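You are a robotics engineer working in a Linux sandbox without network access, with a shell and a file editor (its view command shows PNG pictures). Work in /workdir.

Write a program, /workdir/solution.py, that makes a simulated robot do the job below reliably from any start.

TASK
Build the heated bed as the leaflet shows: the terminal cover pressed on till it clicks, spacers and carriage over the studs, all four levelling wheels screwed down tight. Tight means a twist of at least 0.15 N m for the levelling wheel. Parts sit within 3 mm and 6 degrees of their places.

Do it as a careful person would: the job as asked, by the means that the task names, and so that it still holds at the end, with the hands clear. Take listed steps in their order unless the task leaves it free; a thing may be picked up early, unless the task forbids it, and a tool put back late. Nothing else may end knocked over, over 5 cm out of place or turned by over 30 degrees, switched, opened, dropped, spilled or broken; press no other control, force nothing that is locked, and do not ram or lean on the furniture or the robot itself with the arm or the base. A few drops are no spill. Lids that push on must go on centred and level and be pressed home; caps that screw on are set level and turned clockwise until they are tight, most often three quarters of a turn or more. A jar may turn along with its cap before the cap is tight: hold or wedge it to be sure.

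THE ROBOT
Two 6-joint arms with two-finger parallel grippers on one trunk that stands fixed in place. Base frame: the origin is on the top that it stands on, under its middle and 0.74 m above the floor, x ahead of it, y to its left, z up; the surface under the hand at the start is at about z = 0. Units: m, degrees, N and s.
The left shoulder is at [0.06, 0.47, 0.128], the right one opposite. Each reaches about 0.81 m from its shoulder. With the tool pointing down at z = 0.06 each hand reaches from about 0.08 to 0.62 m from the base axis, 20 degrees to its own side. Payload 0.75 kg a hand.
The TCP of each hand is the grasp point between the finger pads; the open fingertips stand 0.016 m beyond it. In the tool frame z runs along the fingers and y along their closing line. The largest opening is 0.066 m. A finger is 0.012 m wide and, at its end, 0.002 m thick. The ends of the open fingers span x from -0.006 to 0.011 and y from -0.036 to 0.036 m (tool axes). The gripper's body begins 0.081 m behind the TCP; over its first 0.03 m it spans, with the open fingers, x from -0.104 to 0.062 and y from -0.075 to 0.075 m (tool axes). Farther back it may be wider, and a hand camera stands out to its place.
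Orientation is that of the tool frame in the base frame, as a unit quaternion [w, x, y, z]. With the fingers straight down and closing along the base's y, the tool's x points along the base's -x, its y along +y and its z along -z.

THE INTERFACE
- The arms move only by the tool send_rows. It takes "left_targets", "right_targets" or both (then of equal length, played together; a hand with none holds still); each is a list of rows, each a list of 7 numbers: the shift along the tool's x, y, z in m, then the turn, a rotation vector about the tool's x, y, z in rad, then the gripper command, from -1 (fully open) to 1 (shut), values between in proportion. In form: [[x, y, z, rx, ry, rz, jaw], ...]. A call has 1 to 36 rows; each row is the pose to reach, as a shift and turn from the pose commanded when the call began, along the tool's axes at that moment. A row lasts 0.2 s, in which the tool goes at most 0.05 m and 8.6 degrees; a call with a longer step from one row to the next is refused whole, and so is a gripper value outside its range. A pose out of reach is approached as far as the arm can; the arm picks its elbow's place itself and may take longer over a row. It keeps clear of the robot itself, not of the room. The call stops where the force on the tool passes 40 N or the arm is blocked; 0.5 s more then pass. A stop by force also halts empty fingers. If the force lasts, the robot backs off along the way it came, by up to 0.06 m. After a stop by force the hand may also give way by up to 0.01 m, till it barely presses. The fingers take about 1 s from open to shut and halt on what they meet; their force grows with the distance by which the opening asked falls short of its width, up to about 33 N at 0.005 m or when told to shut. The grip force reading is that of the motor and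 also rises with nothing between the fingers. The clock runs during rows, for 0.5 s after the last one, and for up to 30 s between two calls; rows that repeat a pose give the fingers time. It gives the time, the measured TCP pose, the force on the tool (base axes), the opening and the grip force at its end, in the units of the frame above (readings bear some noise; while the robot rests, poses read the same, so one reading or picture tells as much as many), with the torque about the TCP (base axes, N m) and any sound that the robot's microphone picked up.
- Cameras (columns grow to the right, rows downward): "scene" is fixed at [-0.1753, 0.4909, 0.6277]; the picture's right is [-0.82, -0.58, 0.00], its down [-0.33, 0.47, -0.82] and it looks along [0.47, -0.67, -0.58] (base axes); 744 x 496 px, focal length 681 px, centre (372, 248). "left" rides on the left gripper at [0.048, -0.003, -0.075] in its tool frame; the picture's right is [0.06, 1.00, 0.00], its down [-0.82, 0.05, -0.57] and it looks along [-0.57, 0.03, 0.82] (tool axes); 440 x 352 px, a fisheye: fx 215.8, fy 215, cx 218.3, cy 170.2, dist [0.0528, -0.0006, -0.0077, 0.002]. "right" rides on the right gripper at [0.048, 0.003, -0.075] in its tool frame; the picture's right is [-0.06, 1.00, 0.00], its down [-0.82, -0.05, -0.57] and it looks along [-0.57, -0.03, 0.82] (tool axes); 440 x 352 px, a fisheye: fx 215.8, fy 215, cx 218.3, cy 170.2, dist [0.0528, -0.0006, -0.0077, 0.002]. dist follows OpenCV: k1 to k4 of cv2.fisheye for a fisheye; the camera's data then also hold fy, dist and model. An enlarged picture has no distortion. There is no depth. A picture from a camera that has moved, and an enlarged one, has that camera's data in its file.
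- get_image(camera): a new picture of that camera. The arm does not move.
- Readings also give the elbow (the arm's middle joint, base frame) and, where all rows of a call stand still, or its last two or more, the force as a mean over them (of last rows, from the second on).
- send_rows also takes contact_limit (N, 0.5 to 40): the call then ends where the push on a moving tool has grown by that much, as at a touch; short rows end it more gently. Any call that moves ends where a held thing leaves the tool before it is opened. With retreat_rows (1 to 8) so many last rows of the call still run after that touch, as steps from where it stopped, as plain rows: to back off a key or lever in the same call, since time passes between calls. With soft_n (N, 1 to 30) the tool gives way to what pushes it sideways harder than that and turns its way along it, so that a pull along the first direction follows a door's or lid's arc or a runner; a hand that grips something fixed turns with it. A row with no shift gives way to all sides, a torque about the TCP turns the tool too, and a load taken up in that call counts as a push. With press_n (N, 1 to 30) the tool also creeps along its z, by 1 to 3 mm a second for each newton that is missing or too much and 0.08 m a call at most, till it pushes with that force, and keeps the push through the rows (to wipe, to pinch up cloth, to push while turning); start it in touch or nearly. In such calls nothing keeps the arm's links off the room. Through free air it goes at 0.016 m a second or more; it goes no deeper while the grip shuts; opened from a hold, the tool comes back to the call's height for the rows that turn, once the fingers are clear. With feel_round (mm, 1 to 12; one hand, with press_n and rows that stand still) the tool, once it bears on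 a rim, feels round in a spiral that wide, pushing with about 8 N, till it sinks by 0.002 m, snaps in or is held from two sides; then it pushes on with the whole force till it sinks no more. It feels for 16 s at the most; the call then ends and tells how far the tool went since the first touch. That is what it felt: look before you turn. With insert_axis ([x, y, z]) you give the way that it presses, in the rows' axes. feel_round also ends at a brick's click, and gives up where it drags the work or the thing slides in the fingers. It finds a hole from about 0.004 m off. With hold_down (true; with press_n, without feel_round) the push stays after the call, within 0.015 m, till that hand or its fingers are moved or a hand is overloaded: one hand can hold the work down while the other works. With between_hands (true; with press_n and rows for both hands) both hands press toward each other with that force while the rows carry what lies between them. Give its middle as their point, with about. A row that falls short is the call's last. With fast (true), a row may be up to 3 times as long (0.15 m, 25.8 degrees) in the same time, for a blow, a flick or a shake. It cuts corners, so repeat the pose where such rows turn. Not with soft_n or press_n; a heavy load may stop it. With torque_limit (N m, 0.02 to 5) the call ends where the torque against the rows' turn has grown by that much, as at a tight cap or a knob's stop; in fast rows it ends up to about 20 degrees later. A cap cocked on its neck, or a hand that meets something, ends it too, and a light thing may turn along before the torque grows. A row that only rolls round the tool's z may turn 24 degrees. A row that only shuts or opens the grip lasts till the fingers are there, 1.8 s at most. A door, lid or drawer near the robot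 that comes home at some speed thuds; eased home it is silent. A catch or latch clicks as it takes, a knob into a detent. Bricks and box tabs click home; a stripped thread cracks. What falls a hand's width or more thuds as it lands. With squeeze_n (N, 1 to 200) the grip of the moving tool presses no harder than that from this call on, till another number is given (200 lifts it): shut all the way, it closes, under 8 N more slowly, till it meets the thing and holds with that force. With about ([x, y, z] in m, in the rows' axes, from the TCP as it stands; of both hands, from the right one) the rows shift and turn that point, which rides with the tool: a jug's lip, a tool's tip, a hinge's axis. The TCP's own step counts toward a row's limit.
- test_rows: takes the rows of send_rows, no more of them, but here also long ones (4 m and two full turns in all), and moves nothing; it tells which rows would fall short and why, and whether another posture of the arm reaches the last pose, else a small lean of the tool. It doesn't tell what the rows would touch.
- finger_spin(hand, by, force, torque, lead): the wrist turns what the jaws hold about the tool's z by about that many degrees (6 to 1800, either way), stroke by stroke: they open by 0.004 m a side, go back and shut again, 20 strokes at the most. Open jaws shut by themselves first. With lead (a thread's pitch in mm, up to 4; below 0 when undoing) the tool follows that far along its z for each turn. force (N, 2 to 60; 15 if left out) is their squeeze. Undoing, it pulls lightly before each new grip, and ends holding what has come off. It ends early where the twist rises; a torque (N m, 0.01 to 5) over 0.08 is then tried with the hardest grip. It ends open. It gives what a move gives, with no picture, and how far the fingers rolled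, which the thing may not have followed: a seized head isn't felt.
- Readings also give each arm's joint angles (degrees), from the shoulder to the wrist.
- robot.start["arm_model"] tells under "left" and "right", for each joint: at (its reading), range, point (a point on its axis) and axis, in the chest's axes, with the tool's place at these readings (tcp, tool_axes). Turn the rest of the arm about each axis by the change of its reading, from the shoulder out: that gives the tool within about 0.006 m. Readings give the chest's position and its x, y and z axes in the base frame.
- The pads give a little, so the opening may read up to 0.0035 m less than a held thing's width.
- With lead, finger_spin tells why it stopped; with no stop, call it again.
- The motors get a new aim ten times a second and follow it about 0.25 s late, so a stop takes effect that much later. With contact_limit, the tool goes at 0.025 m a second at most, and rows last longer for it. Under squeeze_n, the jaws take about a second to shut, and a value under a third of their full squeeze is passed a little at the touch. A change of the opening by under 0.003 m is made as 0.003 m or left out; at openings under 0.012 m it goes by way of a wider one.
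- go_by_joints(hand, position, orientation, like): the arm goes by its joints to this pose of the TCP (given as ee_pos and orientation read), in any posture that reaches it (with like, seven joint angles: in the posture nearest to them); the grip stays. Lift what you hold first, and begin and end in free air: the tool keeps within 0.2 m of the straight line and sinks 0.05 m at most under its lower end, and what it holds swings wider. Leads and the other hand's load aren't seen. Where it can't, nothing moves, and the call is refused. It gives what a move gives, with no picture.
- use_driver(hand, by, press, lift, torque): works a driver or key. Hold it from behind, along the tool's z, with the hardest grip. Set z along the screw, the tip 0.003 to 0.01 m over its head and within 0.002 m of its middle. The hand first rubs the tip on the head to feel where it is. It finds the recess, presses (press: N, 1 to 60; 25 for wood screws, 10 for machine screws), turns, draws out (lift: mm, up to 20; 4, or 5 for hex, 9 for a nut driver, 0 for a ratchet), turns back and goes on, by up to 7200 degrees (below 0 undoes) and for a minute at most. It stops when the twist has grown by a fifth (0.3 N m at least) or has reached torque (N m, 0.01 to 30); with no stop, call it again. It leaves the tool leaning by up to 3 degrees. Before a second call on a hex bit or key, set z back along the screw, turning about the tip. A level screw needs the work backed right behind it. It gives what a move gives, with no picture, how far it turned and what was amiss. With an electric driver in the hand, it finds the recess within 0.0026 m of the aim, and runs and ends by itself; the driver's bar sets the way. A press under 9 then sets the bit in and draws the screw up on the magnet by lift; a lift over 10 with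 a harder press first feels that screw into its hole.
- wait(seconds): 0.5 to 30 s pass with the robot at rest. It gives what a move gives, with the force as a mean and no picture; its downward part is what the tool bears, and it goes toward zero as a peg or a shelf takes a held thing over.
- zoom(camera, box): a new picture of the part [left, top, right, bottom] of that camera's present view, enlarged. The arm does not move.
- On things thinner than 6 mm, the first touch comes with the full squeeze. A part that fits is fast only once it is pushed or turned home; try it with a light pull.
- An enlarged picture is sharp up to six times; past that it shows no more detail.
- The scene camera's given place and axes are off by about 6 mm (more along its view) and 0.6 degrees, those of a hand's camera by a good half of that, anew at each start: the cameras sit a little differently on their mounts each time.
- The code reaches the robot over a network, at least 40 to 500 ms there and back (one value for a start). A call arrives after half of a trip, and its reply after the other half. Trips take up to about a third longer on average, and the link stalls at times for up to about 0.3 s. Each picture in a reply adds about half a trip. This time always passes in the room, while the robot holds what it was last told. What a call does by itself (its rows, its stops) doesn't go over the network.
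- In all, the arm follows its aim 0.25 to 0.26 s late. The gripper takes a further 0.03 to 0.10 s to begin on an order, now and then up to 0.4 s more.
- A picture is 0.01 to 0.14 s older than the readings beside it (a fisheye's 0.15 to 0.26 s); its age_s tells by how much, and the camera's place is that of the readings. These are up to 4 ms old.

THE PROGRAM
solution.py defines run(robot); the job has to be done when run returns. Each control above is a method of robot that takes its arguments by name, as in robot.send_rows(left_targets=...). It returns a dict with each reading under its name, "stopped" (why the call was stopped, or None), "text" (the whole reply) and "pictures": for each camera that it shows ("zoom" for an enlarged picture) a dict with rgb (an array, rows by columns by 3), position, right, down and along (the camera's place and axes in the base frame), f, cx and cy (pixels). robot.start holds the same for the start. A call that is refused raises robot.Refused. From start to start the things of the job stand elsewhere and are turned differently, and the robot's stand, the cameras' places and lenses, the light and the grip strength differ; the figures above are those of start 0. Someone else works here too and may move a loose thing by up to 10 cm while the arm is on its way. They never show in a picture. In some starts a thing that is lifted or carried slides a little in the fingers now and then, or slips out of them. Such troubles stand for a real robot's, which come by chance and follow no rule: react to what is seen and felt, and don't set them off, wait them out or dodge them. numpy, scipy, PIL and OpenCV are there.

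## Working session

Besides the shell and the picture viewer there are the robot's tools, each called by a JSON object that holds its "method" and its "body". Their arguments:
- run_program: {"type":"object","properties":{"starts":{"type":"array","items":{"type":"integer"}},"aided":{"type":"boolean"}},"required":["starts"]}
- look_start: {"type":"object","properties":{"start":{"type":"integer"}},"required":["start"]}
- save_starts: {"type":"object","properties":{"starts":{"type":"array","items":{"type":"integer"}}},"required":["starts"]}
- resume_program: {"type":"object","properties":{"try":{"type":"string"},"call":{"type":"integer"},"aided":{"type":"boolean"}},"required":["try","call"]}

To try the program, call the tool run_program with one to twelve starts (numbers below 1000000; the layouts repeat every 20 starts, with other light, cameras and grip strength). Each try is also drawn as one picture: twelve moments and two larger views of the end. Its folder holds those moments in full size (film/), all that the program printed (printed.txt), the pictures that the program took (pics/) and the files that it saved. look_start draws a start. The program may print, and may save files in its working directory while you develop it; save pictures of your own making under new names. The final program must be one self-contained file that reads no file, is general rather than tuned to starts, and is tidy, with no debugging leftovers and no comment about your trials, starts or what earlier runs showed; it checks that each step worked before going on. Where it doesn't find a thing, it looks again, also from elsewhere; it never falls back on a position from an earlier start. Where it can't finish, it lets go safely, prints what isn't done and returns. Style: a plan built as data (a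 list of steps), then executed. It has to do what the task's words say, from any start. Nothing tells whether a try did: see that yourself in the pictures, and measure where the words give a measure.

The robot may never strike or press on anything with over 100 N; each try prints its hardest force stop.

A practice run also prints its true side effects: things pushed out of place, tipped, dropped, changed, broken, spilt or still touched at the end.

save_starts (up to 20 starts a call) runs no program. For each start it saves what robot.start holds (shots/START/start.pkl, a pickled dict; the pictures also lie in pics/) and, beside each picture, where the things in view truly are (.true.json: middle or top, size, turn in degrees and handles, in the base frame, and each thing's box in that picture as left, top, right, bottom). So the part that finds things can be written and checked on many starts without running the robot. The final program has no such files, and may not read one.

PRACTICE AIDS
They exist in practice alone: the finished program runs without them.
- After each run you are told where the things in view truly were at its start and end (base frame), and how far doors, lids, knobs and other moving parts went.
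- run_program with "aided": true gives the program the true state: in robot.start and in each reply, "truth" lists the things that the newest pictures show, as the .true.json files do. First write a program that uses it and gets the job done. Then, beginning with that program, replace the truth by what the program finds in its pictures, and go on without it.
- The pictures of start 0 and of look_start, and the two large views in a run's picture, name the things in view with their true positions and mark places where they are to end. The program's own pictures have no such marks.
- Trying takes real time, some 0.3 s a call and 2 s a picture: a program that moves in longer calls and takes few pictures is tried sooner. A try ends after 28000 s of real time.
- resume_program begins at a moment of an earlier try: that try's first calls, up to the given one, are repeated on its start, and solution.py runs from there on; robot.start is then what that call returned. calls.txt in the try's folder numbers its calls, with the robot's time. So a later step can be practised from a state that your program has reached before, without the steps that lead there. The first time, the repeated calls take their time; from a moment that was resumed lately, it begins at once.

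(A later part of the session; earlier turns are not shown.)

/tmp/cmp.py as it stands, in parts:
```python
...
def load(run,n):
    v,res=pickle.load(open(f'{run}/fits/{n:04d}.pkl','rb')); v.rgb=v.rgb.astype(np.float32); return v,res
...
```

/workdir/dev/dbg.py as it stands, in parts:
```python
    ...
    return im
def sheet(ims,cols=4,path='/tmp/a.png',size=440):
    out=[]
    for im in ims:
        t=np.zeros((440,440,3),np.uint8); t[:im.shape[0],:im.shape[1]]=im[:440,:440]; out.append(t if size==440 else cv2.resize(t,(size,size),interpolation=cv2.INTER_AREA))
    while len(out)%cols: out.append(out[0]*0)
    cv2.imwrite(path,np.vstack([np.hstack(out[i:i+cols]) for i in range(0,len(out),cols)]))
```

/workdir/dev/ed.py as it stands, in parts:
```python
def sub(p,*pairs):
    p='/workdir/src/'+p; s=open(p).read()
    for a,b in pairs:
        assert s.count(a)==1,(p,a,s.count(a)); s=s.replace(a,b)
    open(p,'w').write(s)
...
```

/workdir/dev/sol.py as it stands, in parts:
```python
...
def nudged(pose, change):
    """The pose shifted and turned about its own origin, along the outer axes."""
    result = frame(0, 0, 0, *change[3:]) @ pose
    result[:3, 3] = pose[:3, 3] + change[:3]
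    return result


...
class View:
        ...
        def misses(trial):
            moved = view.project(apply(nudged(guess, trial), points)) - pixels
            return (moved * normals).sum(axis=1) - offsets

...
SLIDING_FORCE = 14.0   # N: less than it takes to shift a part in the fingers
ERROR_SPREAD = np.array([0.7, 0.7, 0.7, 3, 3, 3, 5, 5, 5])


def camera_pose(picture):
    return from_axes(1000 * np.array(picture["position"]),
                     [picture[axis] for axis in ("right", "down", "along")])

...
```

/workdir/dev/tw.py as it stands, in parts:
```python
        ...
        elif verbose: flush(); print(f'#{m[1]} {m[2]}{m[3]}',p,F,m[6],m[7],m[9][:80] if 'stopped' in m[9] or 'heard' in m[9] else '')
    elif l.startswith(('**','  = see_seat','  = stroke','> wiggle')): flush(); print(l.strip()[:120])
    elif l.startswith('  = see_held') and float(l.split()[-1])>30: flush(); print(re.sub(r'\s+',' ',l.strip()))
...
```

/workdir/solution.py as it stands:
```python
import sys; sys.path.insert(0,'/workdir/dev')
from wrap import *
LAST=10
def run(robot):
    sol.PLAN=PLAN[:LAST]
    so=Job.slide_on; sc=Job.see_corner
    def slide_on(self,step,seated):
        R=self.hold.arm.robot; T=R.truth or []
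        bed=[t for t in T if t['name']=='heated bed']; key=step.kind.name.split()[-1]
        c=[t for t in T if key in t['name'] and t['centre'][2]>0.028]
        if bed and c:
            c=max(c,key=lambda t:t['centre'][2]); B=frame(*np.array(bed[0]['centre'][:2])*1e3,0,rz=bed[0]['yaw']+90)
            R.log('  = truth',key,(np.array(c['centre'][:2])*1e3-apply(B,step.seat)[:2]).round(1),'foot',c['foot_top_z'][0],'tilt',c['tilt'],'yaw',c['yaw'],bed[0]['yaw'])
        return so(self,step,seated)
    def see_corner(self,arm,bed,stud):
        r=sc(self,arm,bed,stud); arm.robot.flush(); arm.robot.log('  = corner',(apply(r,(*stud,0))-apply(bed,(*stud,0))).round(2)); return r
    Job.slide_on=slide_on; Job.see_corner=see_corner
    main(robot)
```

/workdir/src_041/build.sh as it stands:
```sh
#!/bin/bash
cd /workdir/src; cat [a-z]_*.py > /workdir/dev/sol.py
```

```bash
cd /workdir && cat src/c_vision.py; python3 -m pyflakes dev/sol.py 2>&1 | head; awk 'length>100{print FILENAME": "FNR}' dev/sol.py; grep -n -i -E "truth|debug|trial|start [0-9]|open\(|pickle|imwrite|TODO" dev/sol.py; grep -n "STIFFNESS\|BEARING_FORCE\|SLIDING_FORCE" dev/sol.py
```

```text
# -------------------------------------------------------------------------------- vision

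def redness(rgb):
    return 100 * np.log((rgb[..., 0] + 10) / (rgb[..., 1] + 10))


def shades(rgb):
    return 40 * np.log(rgb + 20)


def darkness(rgb):
    return -rgb.min(axis=2)


class View:
    """A picture with the pose of its camera, and a mask of what stands in the way."""

    def __init__(self, picture, camera):
        self.rgb = picture["rgb"].astype(np.float32)
        self.camera = camera
        self.focal = np.array([picture["f"], picture.get("fy", picture["f"])])
        self.centre = np.array([picture["cx"], picture["cy"]]) - 0.5
        self.lens = picture.get("dist")
        self.hidden = np.zeros(self.rgb.shape[:2], np.uint8)

    def spread(self, angle):
        """How far from the picture's centre, in focal lengths, a ray at this angle lands."""
        if self.lens is None:
            return np.tan(np.minimum(angle, 1.5))
        return angle * np.polyval([*self.lens[::-1], 1], np.minimum(angle, 1.5) ** 2)

    def project(self, points):
        local = (points - self.camera[:3, 3]) @ self.camera[:3, :3]
        radius = np.hypot(local[..., :1], local[..., 1:2]) + 1e-9
        spread = self.spread(np.arctan2(radius, local[..., 2:]))
        return local[..., :2] / radius * spread * self.focal + self.centre

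    def on_plane(self, pixel, height):
        """The point at this height that a pixel shows; None for one near the horizon."""
        offset = (pixel - self.centre) / self.focal
        angles = np.linspace(0, 1.5, 500)
        angle = np.interp(norm(offset), self.spread(angles), angles)
        ray = self.camera[:3, :3] @ np.r_[offset / (norm(offset) + 1e-9) * np.sin(angle),
                                          np.cos(angle)]
        if ray[2] > -0.3:
            return None
        return self.camera[:3, 3] + ray * (height - self.camera[2, 3]) / ray[2]

    def scale(self, point):
        """Pixels per mm at a point."""
        return self.focal[0] / norm(point - self.camera[:3, 3])

    def silhouette(self, shape, pose):
        mask = np.zeros_like(self.hidden)
        for piece in shape:
            hull = cv2.convexHull(np.int32(self.project(apply(pose, piece)) * 4))
            cv2.fillConvexPoly(mask, hull, 255, shift=2)
        return mask

    def hide(self, shape, pose, margin=1.0):
        size = 2 * int(margin * self.scale(pose[:3, 3]) + 1) + 1
        self.hidden |= cv2.dilate(self.silhouette(shape, pose), np.ones((size, size), np.uint8))

    def shows(self, pixels):
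        return sample(255 - self.hidden, pixels[None], cv2.BORDER_CONSTANT)[0] == 255

    def colours(self, points, blur=0.3):
        return sample(cv2.GaussianBlur(self.rgb, (0, 0), blur), self.project(points)[None])[0]

    def overlooks(self, points):
        """Whether the points lie in sight and well below the camera."""
        across = norm((points - self.camera[:3, 3])[:, :2], axis=1)
        return across.max() < 0.9 * self.camera[2, 3] and self.shows(self.project(points)).all()

    def outline(self, shape, pose, spacing=4.0):
        """The visible points of a shape's outline: in its frame, as pixels, and their normals."""
        faceted = len(shape[0]) == 4
        if faceted:
            eye = apply(inv(pose), self.camera[:3, 3])
            shape = [face for face in shape if (0.6 * eye - face[0]) @ face.mean(axis=0) > 0]
        points, normals = [], []
        for piece in shape:
            pixels = self.project(apply(pose, piece))
            hull = cv2.convexHull(np.float32(pixels), returnPoints=False)[:, 0]
            hull = np.r_[hull, hull[0]]
            sides = np.diff(pixels[hull], axis=0)
            lengths = norm(sides, axis=1)
            ends = np.r_[0, np.cumsum(np.minimum(lengths, len(self.rgb)))]
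            marks = np.linspace(0, ends[-1], int(min(ends[-1] / spacing, 400)) + 3)[1:-1]
            side = np.searchsorted(ends, marks) - 1
            points.append(np.transpose([np.interp(marks, ends, c) for c in piece[hull].T]))
            normals.append(sides[side, ::-1] * (1, -1) / lengths[side, None])
        points, normals = np.vstack(points), np.vstack(normals)
        pixels = self.project(apply(pose, points))
        keep = self.shows(pixels - 2 * normals) & self.shows(pixels + 2 * normals)
        if not faceted:
            keep &= sample(self.silhouette(shape, pose), (pixels + 2 * normals)[None])[0] < 128
        return points[keep], pixels[keep], normals[keep]


def sample(image, pixels, border=cv2.BORDER_REPLICATE):
    return cv2.remap(image, np.float32(pixels), None, cv2.INTER_LINEAR, borderMode=border)


def find_edges(image, pixels, normals, width):
    """The offset and the strength of the likeliest edge along each normal.

    In one channel an edge is a fall from inside to outside; in colour it is any change.
    """
    step = max(0.5, width / 20)
    count = int(1.5 * width / step) + 4
    offsets = np.arange(-count, count + 1) * step
    across = pixels[:, None] + normals[:, None] * offsets[:, None]
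    along = (normals[:, ::-1] * (1, -1))[:, None]
    profile = sum(sample(image, across + along * k) for k in (-1.5, 0, 1.5)) / 3
    slope = gaussian_filter1d(profile, 1.5, axis=1, order=1) / step
    slope = norm(slope, axis=2) if slope.ndim == 3 else -slope
    before, here, after = slope[:, :-2], slope[:, 1:-1], slope[:, 2:]
    merit = here * (here >= before) * (here > after) * np.exp(-(offsets[1:-1] / width) ** 2)
    best = np.arange(len(pixels)), merit.argmax(axis=1)
    before, here, after = before[best], here[best], after[best]
    fine = np.clip((before - after) / np.minimum(before - 2 * here + after, -1e-6) / 2, -1, 1)
    return offsets[1:-1][best[1]] + step * fine, here * (merit[best] > 0)


def fit(view, shape, guess, slack, search, cue, sharpen=True):
    """Fit a shape's outline to a picture; give its pose and the share of it that lies on edges.

    slack is the guess's uncertainty (six values, as for nudged) and search the distance
    within which edges are sought at first.  The cue is high inside the shape.  To sharpen,
    the last rounds use the plain colours, whose edges are the most exact.
    """
    scale = view.scale(guess[:3, 3])
    cued = cue(view.rgb)
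    widths = np.geomspace(max(search * scale, 3), 3, 7)
    rounds = [(cued, width) for width in widths] + [(view.rgb if sharpen else cued, 2.0)] * 2
    prior = np.diag(np.power(slack, -2.0))
    change = np.zeros(6)
    for image, width in rounds:
        points, pixels, normals = view.outline(shape, nudged(guess, change))
        if len(points) < 25:
            return guess, 0.0
        offsets, strength = find_edges(image, pixels, normals, width)
        trust = np.clip(strength / max(np.percentile(strength, 60), 1.5), 0, 1)

        def misses(trial):
            moved = view.project(apply(nudged(guess, trial), points)) - pixels
            return (moved * normals).sum(axis=1) - offsets

        miss = misses(change)
        slopes = np.transpose([misses(change + 0.01 * axis) - miss for axis in np.eye(6)]) / 0.01
        for _ in range(5):
            weight = trust / (1 + (3 * miss / width) ** 2) ** 2 * 400 / len(points) / width ** 2
            normal_matrix = slopes.T @ (slopes * weight[:, None]) + prior
            step = -np.linalg.solve(normal_matrix, slopes.T @ (weight * miss) + prior @ change)
            change, miss = change + step, miss + slopes @ step
    pose = nudged(guess, change)
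    offsets, strength = find_edges(cued, pixels, normals, 5.0)
    return pose, np.mean((abs(offsets) < 1.5 + 0.1 * scale) & (strength > 1.5))


def best_fit(view, shape, guesses, *settings):
    return max((fit(view, shape, guess, *settings) for guess in guesses), key=itemgetter(1))


def edge_directions(image):
    """The direction of the edge at each pixel, as a doubled angle that ignores its sign."""
    gx, gy = (np.atleast_3d(cv2.Sobel(image, cv2.CV_32F, *order)) for order in ((1, 0), (0, 1)))
    field = np.dstack([(gx ** 2 - gy ** 2).sum(axis=2), (2 * gx * gy).sum(axis=2)])
    field /= (gx ** 2 + gy ** 2).sum(axis=2, keepdims=True) + 3
    return cv2.GaussianBlur(field, (0, 0), 1)


def search_flat(view, shape, height):
    """The likeliest poses of a large flat shape, found in the picture as seen from above."""
    cell, reach = 2, 40
    grid = np.moveaxis(np.mgrid[0:620:cell, -420:420:cell], 0, 2)
    top = np.full(grid.shape[:2], height + shape[0][:, 2].max())
    pixels = view.project(np.dstack([grid, top]))
    field = edge_directions(np.log(sample(view.rgb, pixels) + 20))
    field *= sample(255 - view.hidden, pixels, cv2.BORDER_CONSTANT)[..., None] == 255
    found = []
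    for yaw in range(0, 180, 4):
        stencil = np.zeros((2 * reach + 1,) * 2, np.float32)
        for piece in shape:
            corners = np.int32(8 * (turned(piece, yaw)[:, [1, 0]] / cell + reach))
            cv2.fillConvexPoly(stencil, cv2.convexHull(corners), 4, shift=3)
        match = cv2.matchTemplate(field, edge_directions(stencil), cv2.TM_CCORR)
        row, column = np.unravel_index(match.argmax(), match.shape)
        found.append((match.max(), frame(*grid[row + reach, column + reach], height, rz=yaw)))
    return [pose for _, pose in sorted(found, key=itemgetter(0))[-3:]]


python3.13: No module named pyflakes
278:        def misses(trial):
279:            moved = view.project(apply(nudged(guess, trial), points)) - pixels
339:STIFFNESS = 1.15     # N for each mm by which the aim lies under what the tool rests on
340:BEARING_FORCE = 7.0  # N: more than friction alone gives while the tool sinks
341:SLIDING_FORCE = 14.0   # N: less than it takes to shift a part in the fingers
532:            if self.force() < BEARING_FORCE:
533:                self.lower(height + max(0, left - (SLIDING_FORCE - self.force()) / STIFFNESS))
```

```bash
cd /workdir && for r in 043_start43 043_start35 043_start30; do echo $r; grep -E "= stroke|=====.*wheel|= see_seat" runs/$r/log.txt | sed -n '/wheel/,$p' | tr -d '\n' | sed 's/=====/\n/g; s/  = stroke//g' | cut -c1-220; echo; done; cat dev/tw.py | head -20
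```

```text
043_start43

 screw a wheel down on stud 1 166 False 286 False 306 False 306 False 286 False 112 True 6 True  = see_seat -0.1
 screw a wheel down on stud 2 306 False 306 False 286 False 306 False 258 True 12 True  = see_seat 0.0
 screw a wheel down on stud 3 206 False 306 False 306 False 286 False 306 False 52 True 6 True  = see_seat -0.4
 screw a wheel down on stud 4 66 False 306 False 306 False 286 False 306 False 198 True 6 True  = see_seat -0.4

043_start35

 screw a wheel down on stud 1 166 False 286 False 306 False 306 False 306 False 92 True 12 True  = see_seat -0.5
 screw a wheel down on stud 2 306 False 306 False 286 False 306 False 258 True 12 True  = see_seat -0.0
 screw a wheel down on stud 3 206 False 306 False 306 False 286 False 306 False 52 True 12 True  = see_seat -0.4
 screw a wheel down on stud 4 66 False 306 False 306 False 306 False 286 False 192 True 6 True  = see_seat -0.2

043_start30

 screw a wheel down on stud 1 166 False 306 False 286 False 306 False 306 False 92 True 6 True  = see_seat -0.4
 screw a wheel down on stud 2 306 False 306 False 286 False 306 False 258 True 18 True  = see_seat -0.0
 screw a wheel down on stud 3 206 False 306 False 306 False 286 False 306 False 58 True 12 True  = see_seat -0.3
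 screw a wheel down on stud 4 86 False 286 False 306 False 306 False 286 False 192 True 12 True  = see_seat -0.3

"""compact view of the wheel strokes in a log: tw.py RUN [stud] [v]"""
import sys,re
on=False; row=[]; want=sys.argv[2] if len(sys.argv)>2 else ''; verbose=len(sys.argv)>3
def flush():
    if row: print('    '+' '.join(row)); row.clear()
for l in open(f'/workdir/runs/{sys.argv[1]}/log.txt'):
    m=re.match(r'#(\d+) t=\d+ send_rows ([LR])(\d+) .*?\[(.*?)\] F \[(.*?)\] Tz (\S+) gap (\S+) (\S+)(.*)',l)
    if l.startswith('====='): flush(); on='wheel' in l and want in l; on and print(l.strip())
    if not on: continue
    if m:
        p=[float(x) for x in m[4].split()]; F=[float(x) for x in m[5].split()]
        if p[2]>64 or p[2]<40: continue
        if m[3]=='2' and float(m[7])<40:
            row.append(f'{float(m[6])*100:.0f}'+(f'({F[0]:.0f},{F[1]:.0f},{F[2]:.0f})' if verbose else '')+(' STOP' if 'stopped' in m[9] else ''))
        elif verbose: flush(); print(f'#{m[1]} {m[2]}{m[3]}',p,F,m[6],m[7],m[9][:80] if 'stopped' in m[9] or 'heard' in m[9] else '')
    elif l.startswith(('**','  = see_seat','  = stroke','> wiggle')): flush(); print(l.strip()[:120])
    elif l.startswith('  = see_held') and float(l.split()[-1])>30: flush(); print(re.sub(r'\s+',' ',l.strip()))
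flush()
```

```bash
cd /workdir && PYTHONPATH=dev python3 - <<'E'
from ed import *
sub('d_arm.py',('''STIFFNESS = 1.15     # N for each mm by which the aim lies under what the tool rests on
BEARING_FORCE = 7.0  # N: more than friction alone gives while the tool sinks
SLIDING_FORCE = 14.0   # N: less than it takes to shift a part in the fingers
ERROR_SPREAD = np.array([0.7, 0.7, 0.7, 3, 3, 3, 5, 5, 5])
''','''ERROR_SPREAD = np.array([0.7, 0.7, 0.7, 3, 3, 3, 5, 5, 5])

STIFFNESS = 1.15       # N for each mm by which the aim lies under what the tool rests on
BEARING_FORCE = 7.0    # N: more than friction alone gives while the tool sinks
SLIDING_FORCE = 14.0   # N: the hardest push on a part that may have caught
'''))
sub('c_vision.py',('def misses(trial):','def misses(nudge):'),('nudged(guess, trial)','nudged(guess, nudge)'))
E
./build.sh && cp solution.py dev/driver_full.py && cp dev/sol.py solution.py && cp solution.py dev/candidate_044.py && python3 -c "import solution; print([s.name for s in solution.PLAN])" && md5sum solution.py && wc -l solution.py && rm -rf __pycache__
```

```text
['press the terminal cover on', 'put a spacer over stud 1', 'put a spacer over stud 2', 'put a spacer over stud 3', 'put a spacer over stud 4', 'put the carriage over the studs', 'screw a wheel down on stud 1', 'screw a wheel down on stud 2', 'screw a wheel down on stud 3', 'screw a wheel down on stud 4']
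f6a765cd17dbb37185e8192530797579  solution.py
1506 solution.py
```

{"method": "run_program", "body": {"starts": [50,51,52,53,54]}}

```text
start 50: the program ran to its end; ended at 1400 s after 1003 calls; force stops 0; side effects: none; picture: runs/044_start50/film.png
truly, at the start (base frame, m): silicone spacer middle [0.314, 0.192, 0.019], turned 171.0 degrees; silicone spacer middle [0.21, 0.108, 0.009], turned 159.0 degrees; silicone spacer middle [0.217, -0.063, 0.009], turned 128.0 degrees; silicone spacer middle [0.274, 0.082, 0.019], turned 12.0 degrees; bed carriage middle [0.367, 0.101, 0.019], turned -9.0 degrees; terminal cover middle [0.24, -0.218, 0.017], turned -11.0 degrees; levelling wheel middle [0.337, -0.171, 0.016], turned -16.0 degrees; levelling wheel middle [0.318, -0.28, 0.016], turned -67.0 degrees; levelling wheel middle [0.415, -0.2, 0.016], turned -44.0 degrees; levelling wheel middle [0.454, -0.113, 0.016], turned 132.0 degrees; heated bed middle [0.35, -0.06, 0.027], turned -90.0 degrees; bed kit board middle [0.35, -0.06, 0.008], turned -90.0 degrees; heated bed leaflet middle [0.603, -0.128, 0.133], turned -92.0 degrees; folded teal t-shirt middle [0.322, -0.5, 0.052], turned -90.0 degrees; folded teal t-shirt middle [0.333, -0.501, 0.031], turned -89.0 degrees; folded teal t-shirt middle [0.324, -0.498, 0.01], turned -91.0 degrees
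truly, at the end (base frame, m): silicone spacer middle [0.392, -0.108, 0.023], turned 35.0 degrees; silicone spacer middle [0.313, -0.012, 0.023], turned -54.0 degrees; silicone spacer middle [0.393, -0.012, 0.023], turned 155.0 degrees; silicone spacer middle [0.312, -0.107, 0.023], turned 147.0 degrees; bed carriage middle [0.353, -0.06, 0.04], turned -91.0 degrees; terminal cover middle [0.398, -0.06, 0.02], turned -91.0 degrees; levelling wheel middle [0.312, -0.107, 0.04], turned 79.0 degrees; levelling wheel middle [0.393, -0.012, 0.04], turned -129.0 degrees; levelling wheel middle [0.313, -0.011, 0.04], turned 2.0 degrees; levelling wheel middle [0.392, -0.108, 0.04], turned -25.0 degrees; teal t-shirt middle [0.365, 0.423, 0.039], its own corners (two of the hem, then the upper outer ends) [[0.361, 0.343, 0.006], [0.342, 0.419, 0.005], [0.464, 0.44, 0.005], [0.292, 0.363, 0.007]], the middle of its top edge [0.418, 0.514, 0.005], 17% lying open; folded teal t-shirt middle [0.322, -0.5, 0.052], turned -90.0 degrees; washing tub middle [0.375, 0.415, 0.03], turned 0.0 degrees; folded teal t-shirt middle [0.333, -0.501, 0.031], turned -89.0 degrees; folded teal t-shirt middle [0.324, -0.498, 0.01], turned -91.0 degrees; heated bed middle [0.352, -0.06, 0.027], turned -91.0 degrees
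The bed is built.

start 51: the program ran to its end; ended at 1510 s after 1090 calls; force stops 0; side effects: none; picture: runs/044_start51/film.png
truly, at the start (base frame, m): silicone spacer middle [0.415, 0.227, 0.008], turned -1.0 degrees; silicone spacer middle [0.285, -0.169, 0.019], turned 68.0 degrees; silicone spacer middle [0.195, -0.093, 0.009], turned -153.0 degrees; silicone spacer middle [0.204, -0.153, 0.009], turned -138.0 degrees; bed carriage middle [0.355, 0.114, 0.019], turned 77.0 degrees; terminal cover middle [0.267, -0.006, 0.017], turned 89.0 degrees; levelling wheel middle [0.334, -0.162, 0.016], turned -82.0 degrees; levelling wheel middle [0.318, -0.28, 0.016], turned -67.0 degrees; levelling wheel middle [0.45, -0.223, 0.016], turned 14.0 degrees; levelling wheel middle [0.39, -0.236, 0.016], turned 163.0 degrees; heated bed middle [0.35, -0.06, 0.027], turned -90.0 degrees; bed kit board middle [0.35, -0.06, 0.008], turned -90.0 degrees; heated bed leaflet middle [0.619, -0.171, 0.133], turned -99.0 degrees; teal t-shirt middle [0.365, 0.423, 0.039], its own corners (two of the hem, then the upper outer ends) [[0.361, 0.343, 0.006], [0.342, 0.419, 0.005], [0.464, 0.44, 0.005], [0.292, 0.363, 0.007]], the middle of its top edge [0.418, 0.514, 0.005], 17% lying open; washing tub middle [0.375, 0.415, 0.03], turned 0.0 degrees; folded teal t-shirt middle [0.322, -0.5, 0.052], turned -90.0 degrees
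truly, at the end (base frame, m): silicone spacer middle [0.391, -0.108, 0.023], turned -138.0 degrees; silicone spacer middle [0.312, -0.108, 0.023], turned 170.0 degrees; silicone spacer middle [0.312, -0.012, 0.023], turned -158.0 degrees; silicone spacer middle [0.393, -0.013, 0.023], turned -79.0 degrees; bed carriage middle [0.352, -0.061, 0.04], turned 89.0 degrees; terminal cover middle [0.398, -0.061, 0.02], turned 89.0 degrees; levelling wheel middle [0.312, -0.012, 0.04], turned -71.0 degrees; levelling wheel middle [0.392, -0.013, 0.04], turned -144.0 degrees; levelling wheel middle [0.391, -0.109, 0.04], turned -132.0 degrees; levelling wheel middle [0.311, -0.108, 0.04], turned -83.0 degrees; teal t-shirt middle [0.365, 0.423, 0.039], its own corners (two of the hem, then the upper outer ends) [[0.361, 0.343, 0.006], [0.342, 0.419, 0.005], [0.464, 0.44, 0.005], [0.292, 0.363, 0.007]], the middle of its top edge [0.418, 0.514, 0.005], 17% lying open; folded teal t-shirt middle [0.322, -0.5, 0.052], turned -90.0 degrees; washing tub middle [0.375, 0.415, 0.03], turned 0.0 degrees; folded teal t-shirt middle [0.333, -0.501, 0.031], turned -89.0 degrees; folded teal t-shirt middle [0.324, -0.498, 0.01], turned -91.0 degrees; heated bed middle [0.352, -0.06, 0.027], turned -91.0 degrees
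The bed is built.

start 52: the program ran to its end; ended at 1561 s after 1037 calls; force stops 0; side effects: none; picture: runs/044_start52/film.png
truly, at the start (base frame, m): silicone spacer middle [0.284, 0.22, 0.009], turned 20.0 degrees; silicone spacer middle [0.265, 0.093, 0.019], turned 1.0 degrees; silicone spacer middle [0.208, -0.003, 0.009], turned 113.0 degrees; silicone spacer middle [0.297, 0.102, 0.019], turned -147.0 degrees; bed carriage middle [0.405, 0.141, 0.019], turned -67.0 degrees; terminal cover middle [0.259, -0.238, 0.017], turned 97.0 degrees; levelling wheel middle [0.308, -0.254, 0.016], turned 71.0 degrees; levelling wheel middle [0.453, -0.169, 0.016], turned -112.0 degrees; levelling wheel middle [0.473, -0.257, 0.016], turned 87.0 degrees; levelling wheel middle [0.403, -0.28, 0.016], turned -21.0 degrees; heated bed middle [0.35, -0.06, 0.027], turned -90.0 degrees; bed kit board middle [0.35, -0.06, 0.008], turned -90.0 degrees; teal t-shirt middle [0.365, 0.423, 0.039], its own corners (two of the hem, then the upper outer ends) [[0.361, 0.343, 0.006], [0.342, 0.419, 0.005], [0.464, 0.44, 0.005], [0.292, 0.363, 0.007]], the middle of its top edge [0.418, 0.514, 0.005], 17% lying open; washing tub middle [0.375, 0.415, 0.03], turned 0.0 degrees; heated bed leaflet middle [0.647, -0.006, 0.133], turned -92.0 degrees; folded teal t-shirt middle [0.322, -0.5, 0.052], turned -90.0 degrees
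truly, at the end (base frame, m): silicone spacer middle [0.391, -0.109, 0.023], turned -85.0 degrees; silicone spacer middle [0.311, -0.108, 0.023], turned 153.0 degrees; silicone spacer middle [0.312, -0.013, 0.023], turned 22.0 degrees; bed carriage middle [0.352, -0.061, 0.04], turned -91.0 degrees; terminal cover middle [0.397, -0.062, 0.02], turned 89.0 degrees; levelling wheel middle [0.392, -0.014, 0.04], turned 3.0 degrees; levelling wheel middle [0.391, -0.11, 0.04], turned 109.0 degrees; levelling wheel middle [0.312, -0.012, 0.04], turned 92.0 degrees; levelling wheel middle [0.311, -0.108, 0.04], turned 94.0 degrees; teal t-shirt middle [0.365, 0.423, 0.039], its own corners (two of the hem, then the upper outer ends) [[0.361, 0.343, 0.006], [0.342, 0.419, 0.005], [0.464, 0.44, 0.005], [0.292, 0.363, 0.007]], the middle of its top edge [0.418, 0.514, 0.005], 17% lying open; folded teal t-shirt middle [0.322, -0.5, 0.052], turned -90.0 degrees; washing tub middle [0.375, 0.415, 0.03], turned 0.0 degrees; folded teal t-shirt middle [0.333, -0.501, 0.031], turned -89.0 degrees; folded teal t-shirt middle [0.324, -0.498, 0.01], turned -91.0 degrees; heated bed middle [0.351, -0.061, 0.027], turned -91.0 degrees; bed kit board middle [0.351, -0.06, 0.008], turned -90.0 degrees
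The bed is built.

start 53: the program ran to its end; ended at 1397 s after 1034 calls; force stops 0; side effects: none; picture: runs/044_start53/film.png
truly, at the start (base frame, m): silicone spacer middle [0.267, 0.222, 0.009], turned 134.0 degrees; silicone spacer middle [0.297, 0.041, 0.019], turned 55.0 degrees; silicone spacer middle [0.259, 0.013, 0.019], turned 25.0 degrees; silicone spacer middle [0.226, 0.141, 0.019], turned 122.0 degrees; bed carriage middle [0.342, 0.132, 0.019], turned 91.0 degrees; terminal cover middle [0.217, 0.03, 0.013], turned 58.0 degrees; levelling wheel middle [0.452, -0.05, 0.016], turned -160.0 degrees; levelling wheel middle [0.458, -0.19, 0.016], turned 125.0 degrees; levelling wheel middle [0.444, -0.109, 0.016], turned -3.0 degrees; levelling wheel middle [0.467, -0.248, 0.016], turned -177.0 degrees; heated bed middle [0.35, -0.06, 0.027], turned -90.0 degrees; bed kit board middle [0.35, -0.06, 0.008], turned -90.0 degrees; teal t-shirt middle [0.365, 0.423, 0.039], its own corners (two of the hem, then the upper outer ends) [[0.361, 0.343, 0.006], [0.342, 0.419, 0.005], [0.464, 0.44, 0.005], [0.292, 0.363, 0.007]], the middle of its top edge [0.418, 0.514, 0.005], 17% lying open; washing tub middle [0.375, 0.415, 0.03], turned 0.0 degrees; heated bed leaflet middle [0.633, -0.043, 0.133], turned -95.0 degrees; folded teal t-shirt middle [0.322, -0.5, 0.052], turned -90.0 degrees
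truly, at the end (base frame, m): silicone spacer middle [0.312, -0.109, 0.023], turned -159.0 degrees; silicone spacer middle [0.393, -0.013, 0.023], turned 23.0 degrees; silicone spacer middle [0.312, -0.013, 0.023], turned 28.0 degrees; bed carriage middle [0.352, -0.062, 0.04], turned -91.0 degrees; terminal cover middle [0.398, -0.062, 0.02], turned -90.0 degrees; levelling wheel middle [0.391, -0.11, 0.04], turned 34.0 degrees; levelling wheel middle [0.392, -0.014, 0.04], turned 82.0 degrees; levelling wheel middle [0.312, -0.013, 0.04], turned 93.0 degrees; levelling wheel middle [0.311, -0.109, 0.04], turned -86.0 degrees; teal t-shirt middle [0.365, 0.423, 0.039], its own corners (two of the hem, then the upper outer ends) [[0.361, 0.343, 0.006], [0.342, 0.419, 0.005], [0.464, 0.44, 0.005], [0.292, 0.363, 0.007]], the middle of its top edge [0.418, 0.514, 0.005], 17% lying open; folded teal t-shirt middle [0.322, -0.5, 0.052], turned -90.0 degrees; washing tub middle [0.375, 0.415, 0.03], turned 0.0 degrees; folded teal t-shirt middle [0.333, -0.501, 0.031], turned -89.0 degrees; folded teal t-shirt middle [0.324, -0.498, 0.01], turned -91.0 degrees; heated bed middle [0.352, -0.061, 0.027], turned -90.0 degrees; bed kit board middle [0.351, -0.06, 0.008], turned -90.0 degrees
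The bed is built.

start 54: the program ran to its end; ended at 1514 s after 1104 calls; force stops 0; side effects: none; picture: runs/044_start54/film.png
truly, at the start (base frame, m): silicone spacer middle [0.218, 0.22, 0.009], turned 159.0 degrees; silicone spacer middle [0.201, 0.113, 0.009], turned -107.0 degrees; silicone spacer middle [0.288, 0.15, 0.019], turned 36.0 degrees; silicone spacer middle [0.302, 0.104, 0.019], turned 79.0 degrees; bed carriage middle [0.4, 0.157, 0.019], turned -108.0 degrees; terminal cover middle [0.219, -0.044, 0.014], turned -170.0 degrees; levelling wheel middle [0.448, -0.273, 0.016], turned -40.0 degrees; levelling wheel middle [0.379, -0.258, 0.016], turned 163.0 degrees; levelling wheel middle [0.454, -0.02, 0.016], turned -11.0 degrees; levelling wheel middle [0.417, -0.16, 0.016], turned -168.0 degrees; heated bed middle [0.35, -0.06, 0.027], turned -90.0 degrees; bed kit board middle [0.35, -0.06, 0.008], turned -90.0 degrees; heated bed leaflet middle [0.636, -0.136, 0.133], turned -95.0 degrees; teal t-shirt middle [0.365, 0.423, 0.039], its own corners (two of the hem, then the upper outer ends) [[0.361, 0.343, 0.006], [0.342, 0.419, 0.005], [0.464, 0.44, 0.005], [0.292, 0.363, 0.007]], the middle of its top edge [0.418, 0.514, 0.005], 17% lying open; washing tub middle [0.375, 0.415, 0.03], turned 0.0 degrees; folded teal t-shirt middle [0.322, -0.5, 0.052], turned -90.0 degrees
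truly, at the end (base frame, m): silicone spacer middle [0.391, -0.109, 0.023], turned -57.0 degrees; silicone spacer middle [0.312, -0.013, 0.023], turned -73.0 degrees; silicone spacer middle [0.311, -0.108, 0.023], turned 103.0 degrees; bed carriage middle [0.351, -0.061, 0.04], turned 89.0 degrees; terminal cover middle [0.397, -0.062, 0.02], turned -91.0 degrees; levelling wheel middle [0.311, -0.108, 0.04], turned 62.0 degrees; levelling wheel middle [0.392, -0.013, 0.04], turned 94.0 degrees; levelling wheel middle [0.391, -0.109, 0.04], turned 99.0 degrees; levelling wheel middle [0.312, -0.012, 0.04], turned -151.0 degrees; teal t-shirt middle [0.365, 0.423, 0.039], its own corners (two of the hem, then the upper outer ends) [[0.361, 0.343, 0.006], [0.342, 0.419, 0.005], [0.464, 0.44, 0.005], [0.292, 0.363, 0.007]], the middle of its top edge [0.418, 0.514, 0.005], 17% lying open; folded teal t-shirt middle [0.322, -0.5, 0.052], turned -90.0 degrees; washing tub middle [0.375, 0.415, 0.03], turned 0.0 degrees; folded teal t-shirt middle [0.333, -0.501, 0.031], turned -89.0 degrees; folded teal t-shirt middle [0.324, -0.498, 0.01], turned -91.0 degrees; heated bed middle [0.351, -0.061, 0.027], turned -91.0 degrees; bed kit board middle [0.351, -0.06, 0.008], turned -90.0 degrees
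The bed is built.
```

```bash
cd /workdir && md5sum solution.py && ls runs/044_start52 runs/044_start52/film && ls runs/044_start52/pics | tail -5 && ls runs/044_start52/pics | wc -l && cat runs/044_start5*/printed.txt
```

```text
f6a765cd17dbb37185e8192530797579  solution.py
runs/044_start52:
calls.txt
film
film.png
pics
printed.txt
solution.py

runs/044_start52/film:
00_0s.png
01_56s.png
02_94s.png
03_157s.png
04_256s.png
05_359s.png
06_552s.png
07_719s.png
08_889s.png
09_1097s.png
10_1284s.png
11_1561s.png
957_zoom.png
978_zoom.json
978_zoom.png
984_zoom.json
984_zoom.png
372
The bed is built.
The bed is built.
The bed is built.
The bed is built.
The bed is built.
```

View /workdir/runs/044_start52/film.png

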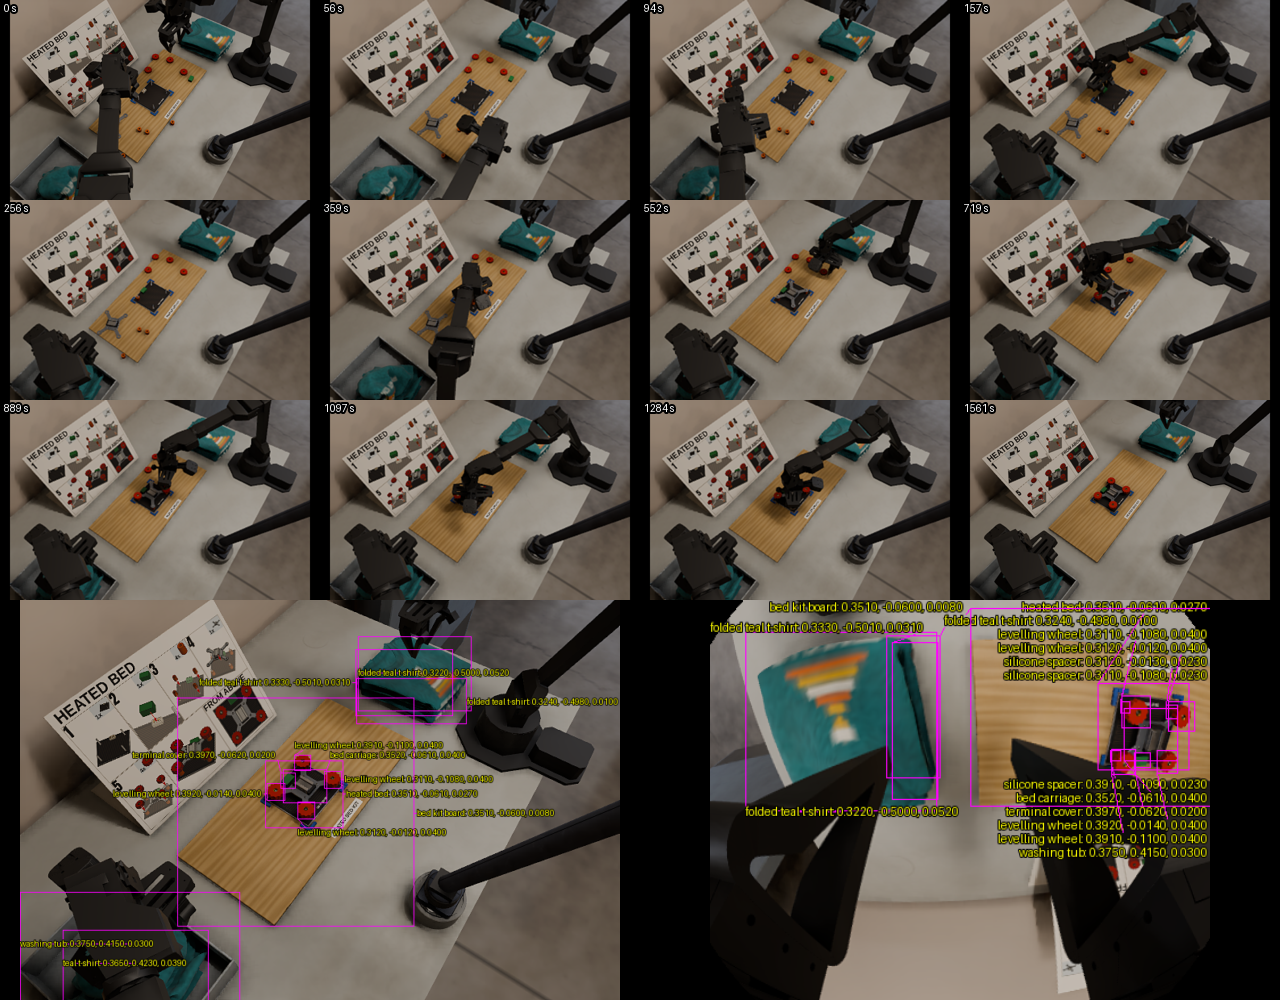

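```bash
cd /workdir && head -5 runs/044_start52/calls.txt | cut -c1-160; cat > dev/four.py <<'E'
"""for each run: the last wide close-up of the bed before the carriage is fetched, and one after it is on"""
import sys,re,glob,cv2,numpy as np,os
rows=[]
for r in sys.argv[1:]:
    calls=open(f'runs/{r}/calls.txt').read().split('\n')
    best=[]
    for p in sorted(glob.glob(f'runs/{r}/pics/*_zoom.png'),key=lambda p:int(os.path.basename(p).split('_')[0])):
        im=cv2.imread(p); f=im.astype(float); b,g,rr=f[...,0],f[...,1],f[...,2]
        red=100*np.log((rr+10)/(g+10)); hue=(g-b)/np.maximum(rr-b,1)
        m=np.uint8((red>65)&(hue>0.27)&(rr>40)); m=cv2.morphologyEx(m,cv2.MORPH_OPEN,np.ones((7,7),np.uint8))
        n,l,s,c=cv2.connectedComponentsWithStats(m); k=(s[1:,4]>250).sum()
        dark=(f.max(axis=2)<70).mean()
        if k==4 and dark>0.25 and im.shape[1]>1.4*im.shape[0]: best.append(p)
    print(r,[os.path.basename(p) for p in best])
    ims=[cv2.resize(cv2.imread(p),(560,280)) for p in (best[:1]+best[-1:])]
    for i,p in zip(ims,best[:1]+best[-1:]): cv2.putText(i,r+' '+os.path.basename(p),(5,20),0,0.6,(0,255,255),2)
    if ims: rows.append(np.hstack(ims))
cv2.imwrite('/tmp/a.png',np.vstack(rows))
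E
python3 dev/four.py 044_start52 044_start53 044_start54
```

```text
1 3.7 s send_rows
2 7.6 s send_rows
3 7.8 s zoom
4 9.7 s send_rows
5 10.8 s send_rows
044_start52 []
044_start53 []
044_start54 []Traceback (most recent call last):
  File "/workdir/dev/four.py", line 18, in <module>
    cv2.imwrite('/tmp/a.png',np.vstack(rows))
                             ~~~~~~~~~^^^^^^
    return _nx.concatenate(arrs, 0, dtype=dtype, casting=casting)
           ~~~~~~~~~~~~~~~^^^^^^^^^^^^^^^^^^^^^^^^^^^^^^^^^^^^^^^
ValueError: need at least one array to concatenate
```

```bash
cd /workdir && cat > dev/four.py <<'E'
"""for each run: the bed close-ups round the time when the carriage is fetched"""
import sys,glob,cv2,numpy as np,os,json
rows=[]
for r in sys.argv[1:]:
    t={int(l.split()[0]):float(l.split()[1]) for l in open(f'runs/{r}/calls.txt') if l.strip()}
    P=sorted(glob.glob(f'runs/{r}/pics/*_zoom.png'),key=lambda p:int(os.path.basename(p).split('_')[0]))
    keep=[]
    for p in P:
        n=int(os.path.basename(p).split('_')[0]); im=cv2.imread(p)
        if 330<t.get(n,0)<560 and im.shape[1]>1.45*im.shape[0]:
            im=cv2.resize(im,(400,200)); im=np.uint8(255*(im/255)**0.7); cv2.putText(im,f'{r[-2:]} #{n} {t[n]:.0f}s',(5,18),0,0.55,(0,255,255),2); keep.append(im)
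    keep=keep[:8]+[np.zeros((200,400,3),np.uint8)]*max(0,8-len(keep))
    rows+= [np.hstack(keep[:4]),np.hstack(keep[4:8])]
cv2.imwrite('/tmp/a.png',np.vstack(rows))
E
python3 dev/four.py 044_start52 044_start53 044_start54
```

```text
(no output)
```

View /tmp/a.png

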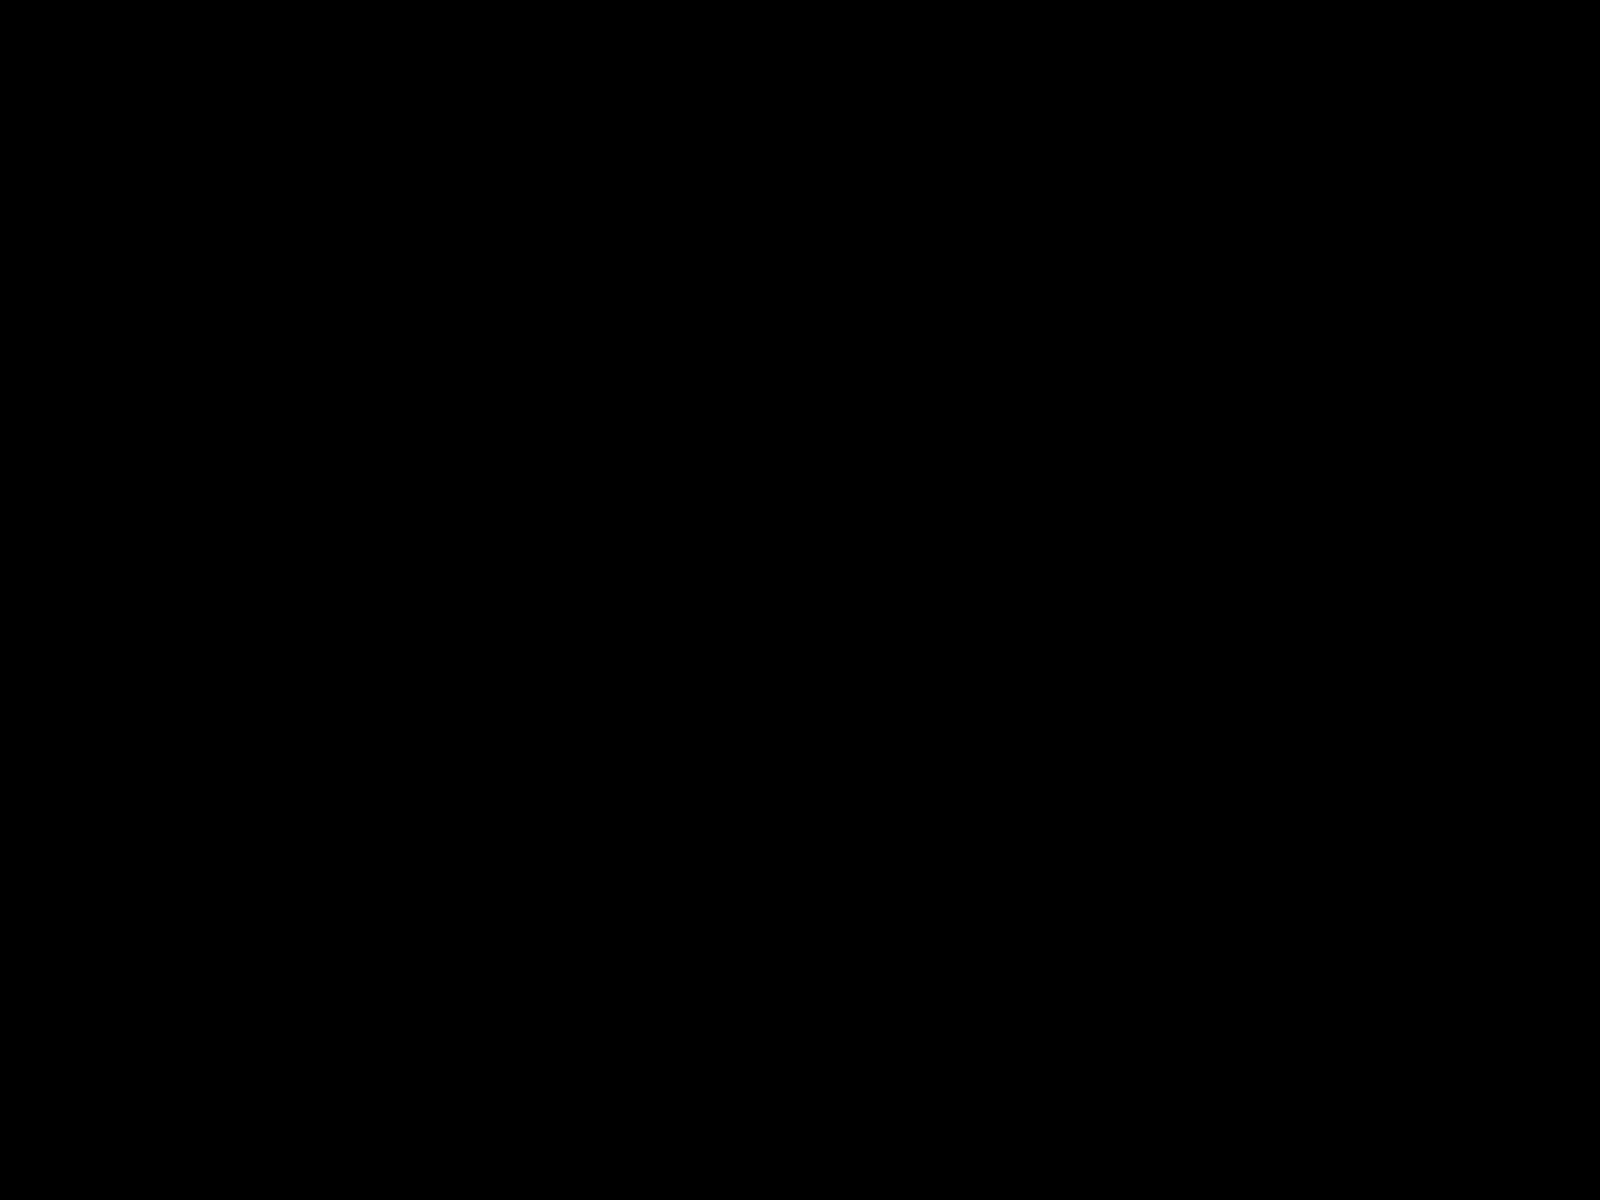

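```bash
cd /workdir && python3 - <<'E'
import glob,cv2,os,json
r='044_start52'
t={int(l.split()[0]):float(l.split()[1]) for l in open(f'runs/{r}/calls.txt') if l.strip()}
for p in sorted(glob.glob(f'runs/{r}/pics/*_zoom.png'),key=lambda p:int(os.path.basename(p).split('_')[0])):
    n=int(os.path.basename(p).split('_')[0])
    if 400<t.get(n,0)<540: print(n,t[n],cv2.imread(p).shape,round(json.load(open(p[:-3]+'json')).get('f',0)))
E
head -c 600 runs/044_start52/pics/984_zoom.json
```

```text
232 401.7 (440, 440, 3) 984
236 410.8 (440, 440, 3) 999
237 411.8 (440, 440, 3) 220
238 413.1 (440, 440, 3) 733
244 425.1 (440, 440, 3) 989
245 426.2 (440, 440, 3) 198
246 431.1 (440, 440, 3) 680
256 449.3 (440, 440, 3) 200
258 449.8 (440, 440, 3) 1003
262 457.2 (440, 440, 3) 980
265 459.0 (440, 440, 3) 976
271 466.1 (440, 440, 3) 995
280 481.2 (440, 440, 3) 1026
288 497.1 (440, 440, 3) 1016
293 504.9 (440, 440, 3) 1059
297 511.3 (440, 440, 3) 1054
298 511.5 (440, 440, 3) 258
299 511.8 (440, 440, 3) 813
304 520.9 (440, 440, 3) 1043
305 522.4 (440, 440, 3) 223
306 523.3 (440, 440, 3) 732
{"position": [0.4425, -0.1038, 0.1302], "right": [0.2289, -0.9734, 0.0095], "down": [-0.7783, -0.1772, 0.6024], "along": [-0.5847, -0.1453, -0.7982], "f": 772.5, "cx": 255.0, "cy": 328.7, "age_s": 0.212}
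```

```bash
cd /workdir && cat > dev/four.py <<'E'
"""for each run: the wide bed views round the time when the carriage is fetched"""
import sys,glob,cv2,numpy as np,os,json
rows=[]
for r in sys.argv[1:]:
    t={int(l.split()[0]):float(l.split()[1]) for l in open(f'runs/{r}/calls.txt') if l.strip()}
    P=sorted(glob.glob(f'runs/{r}/pics/*_zoom.png'),key=lambda p:int(os.path.basename(p).split('_')[0]))
    keep=[]
    for p in P:
        n=int(os.path.basename(p).split('_')[0])
        if 380<t.get(n,0)<700 and json.load(open(p[:-3]+'json'))['f']<400:
            im=cv2.resize(cv2.imread(p),(320,320)); im=np.uint8(255*(im/255)**0.7); cv2.putText(im,f'{r[-2:]} #{n} {t[n]:.0f}s',(5,18),0,0.55,(0,255,255),2); keep.append(im)
    rows.append(np.hstack(keep[:6]+[np.zeros((320,320,3),np.uint8)]*max(0,6-len(keep))))
cv2.imwrite('/tmp/a.png',np.vstack(rows))
E
python3 dev/four.py 044_start52 044_start53 044_start54
```

```text
(no output)
```

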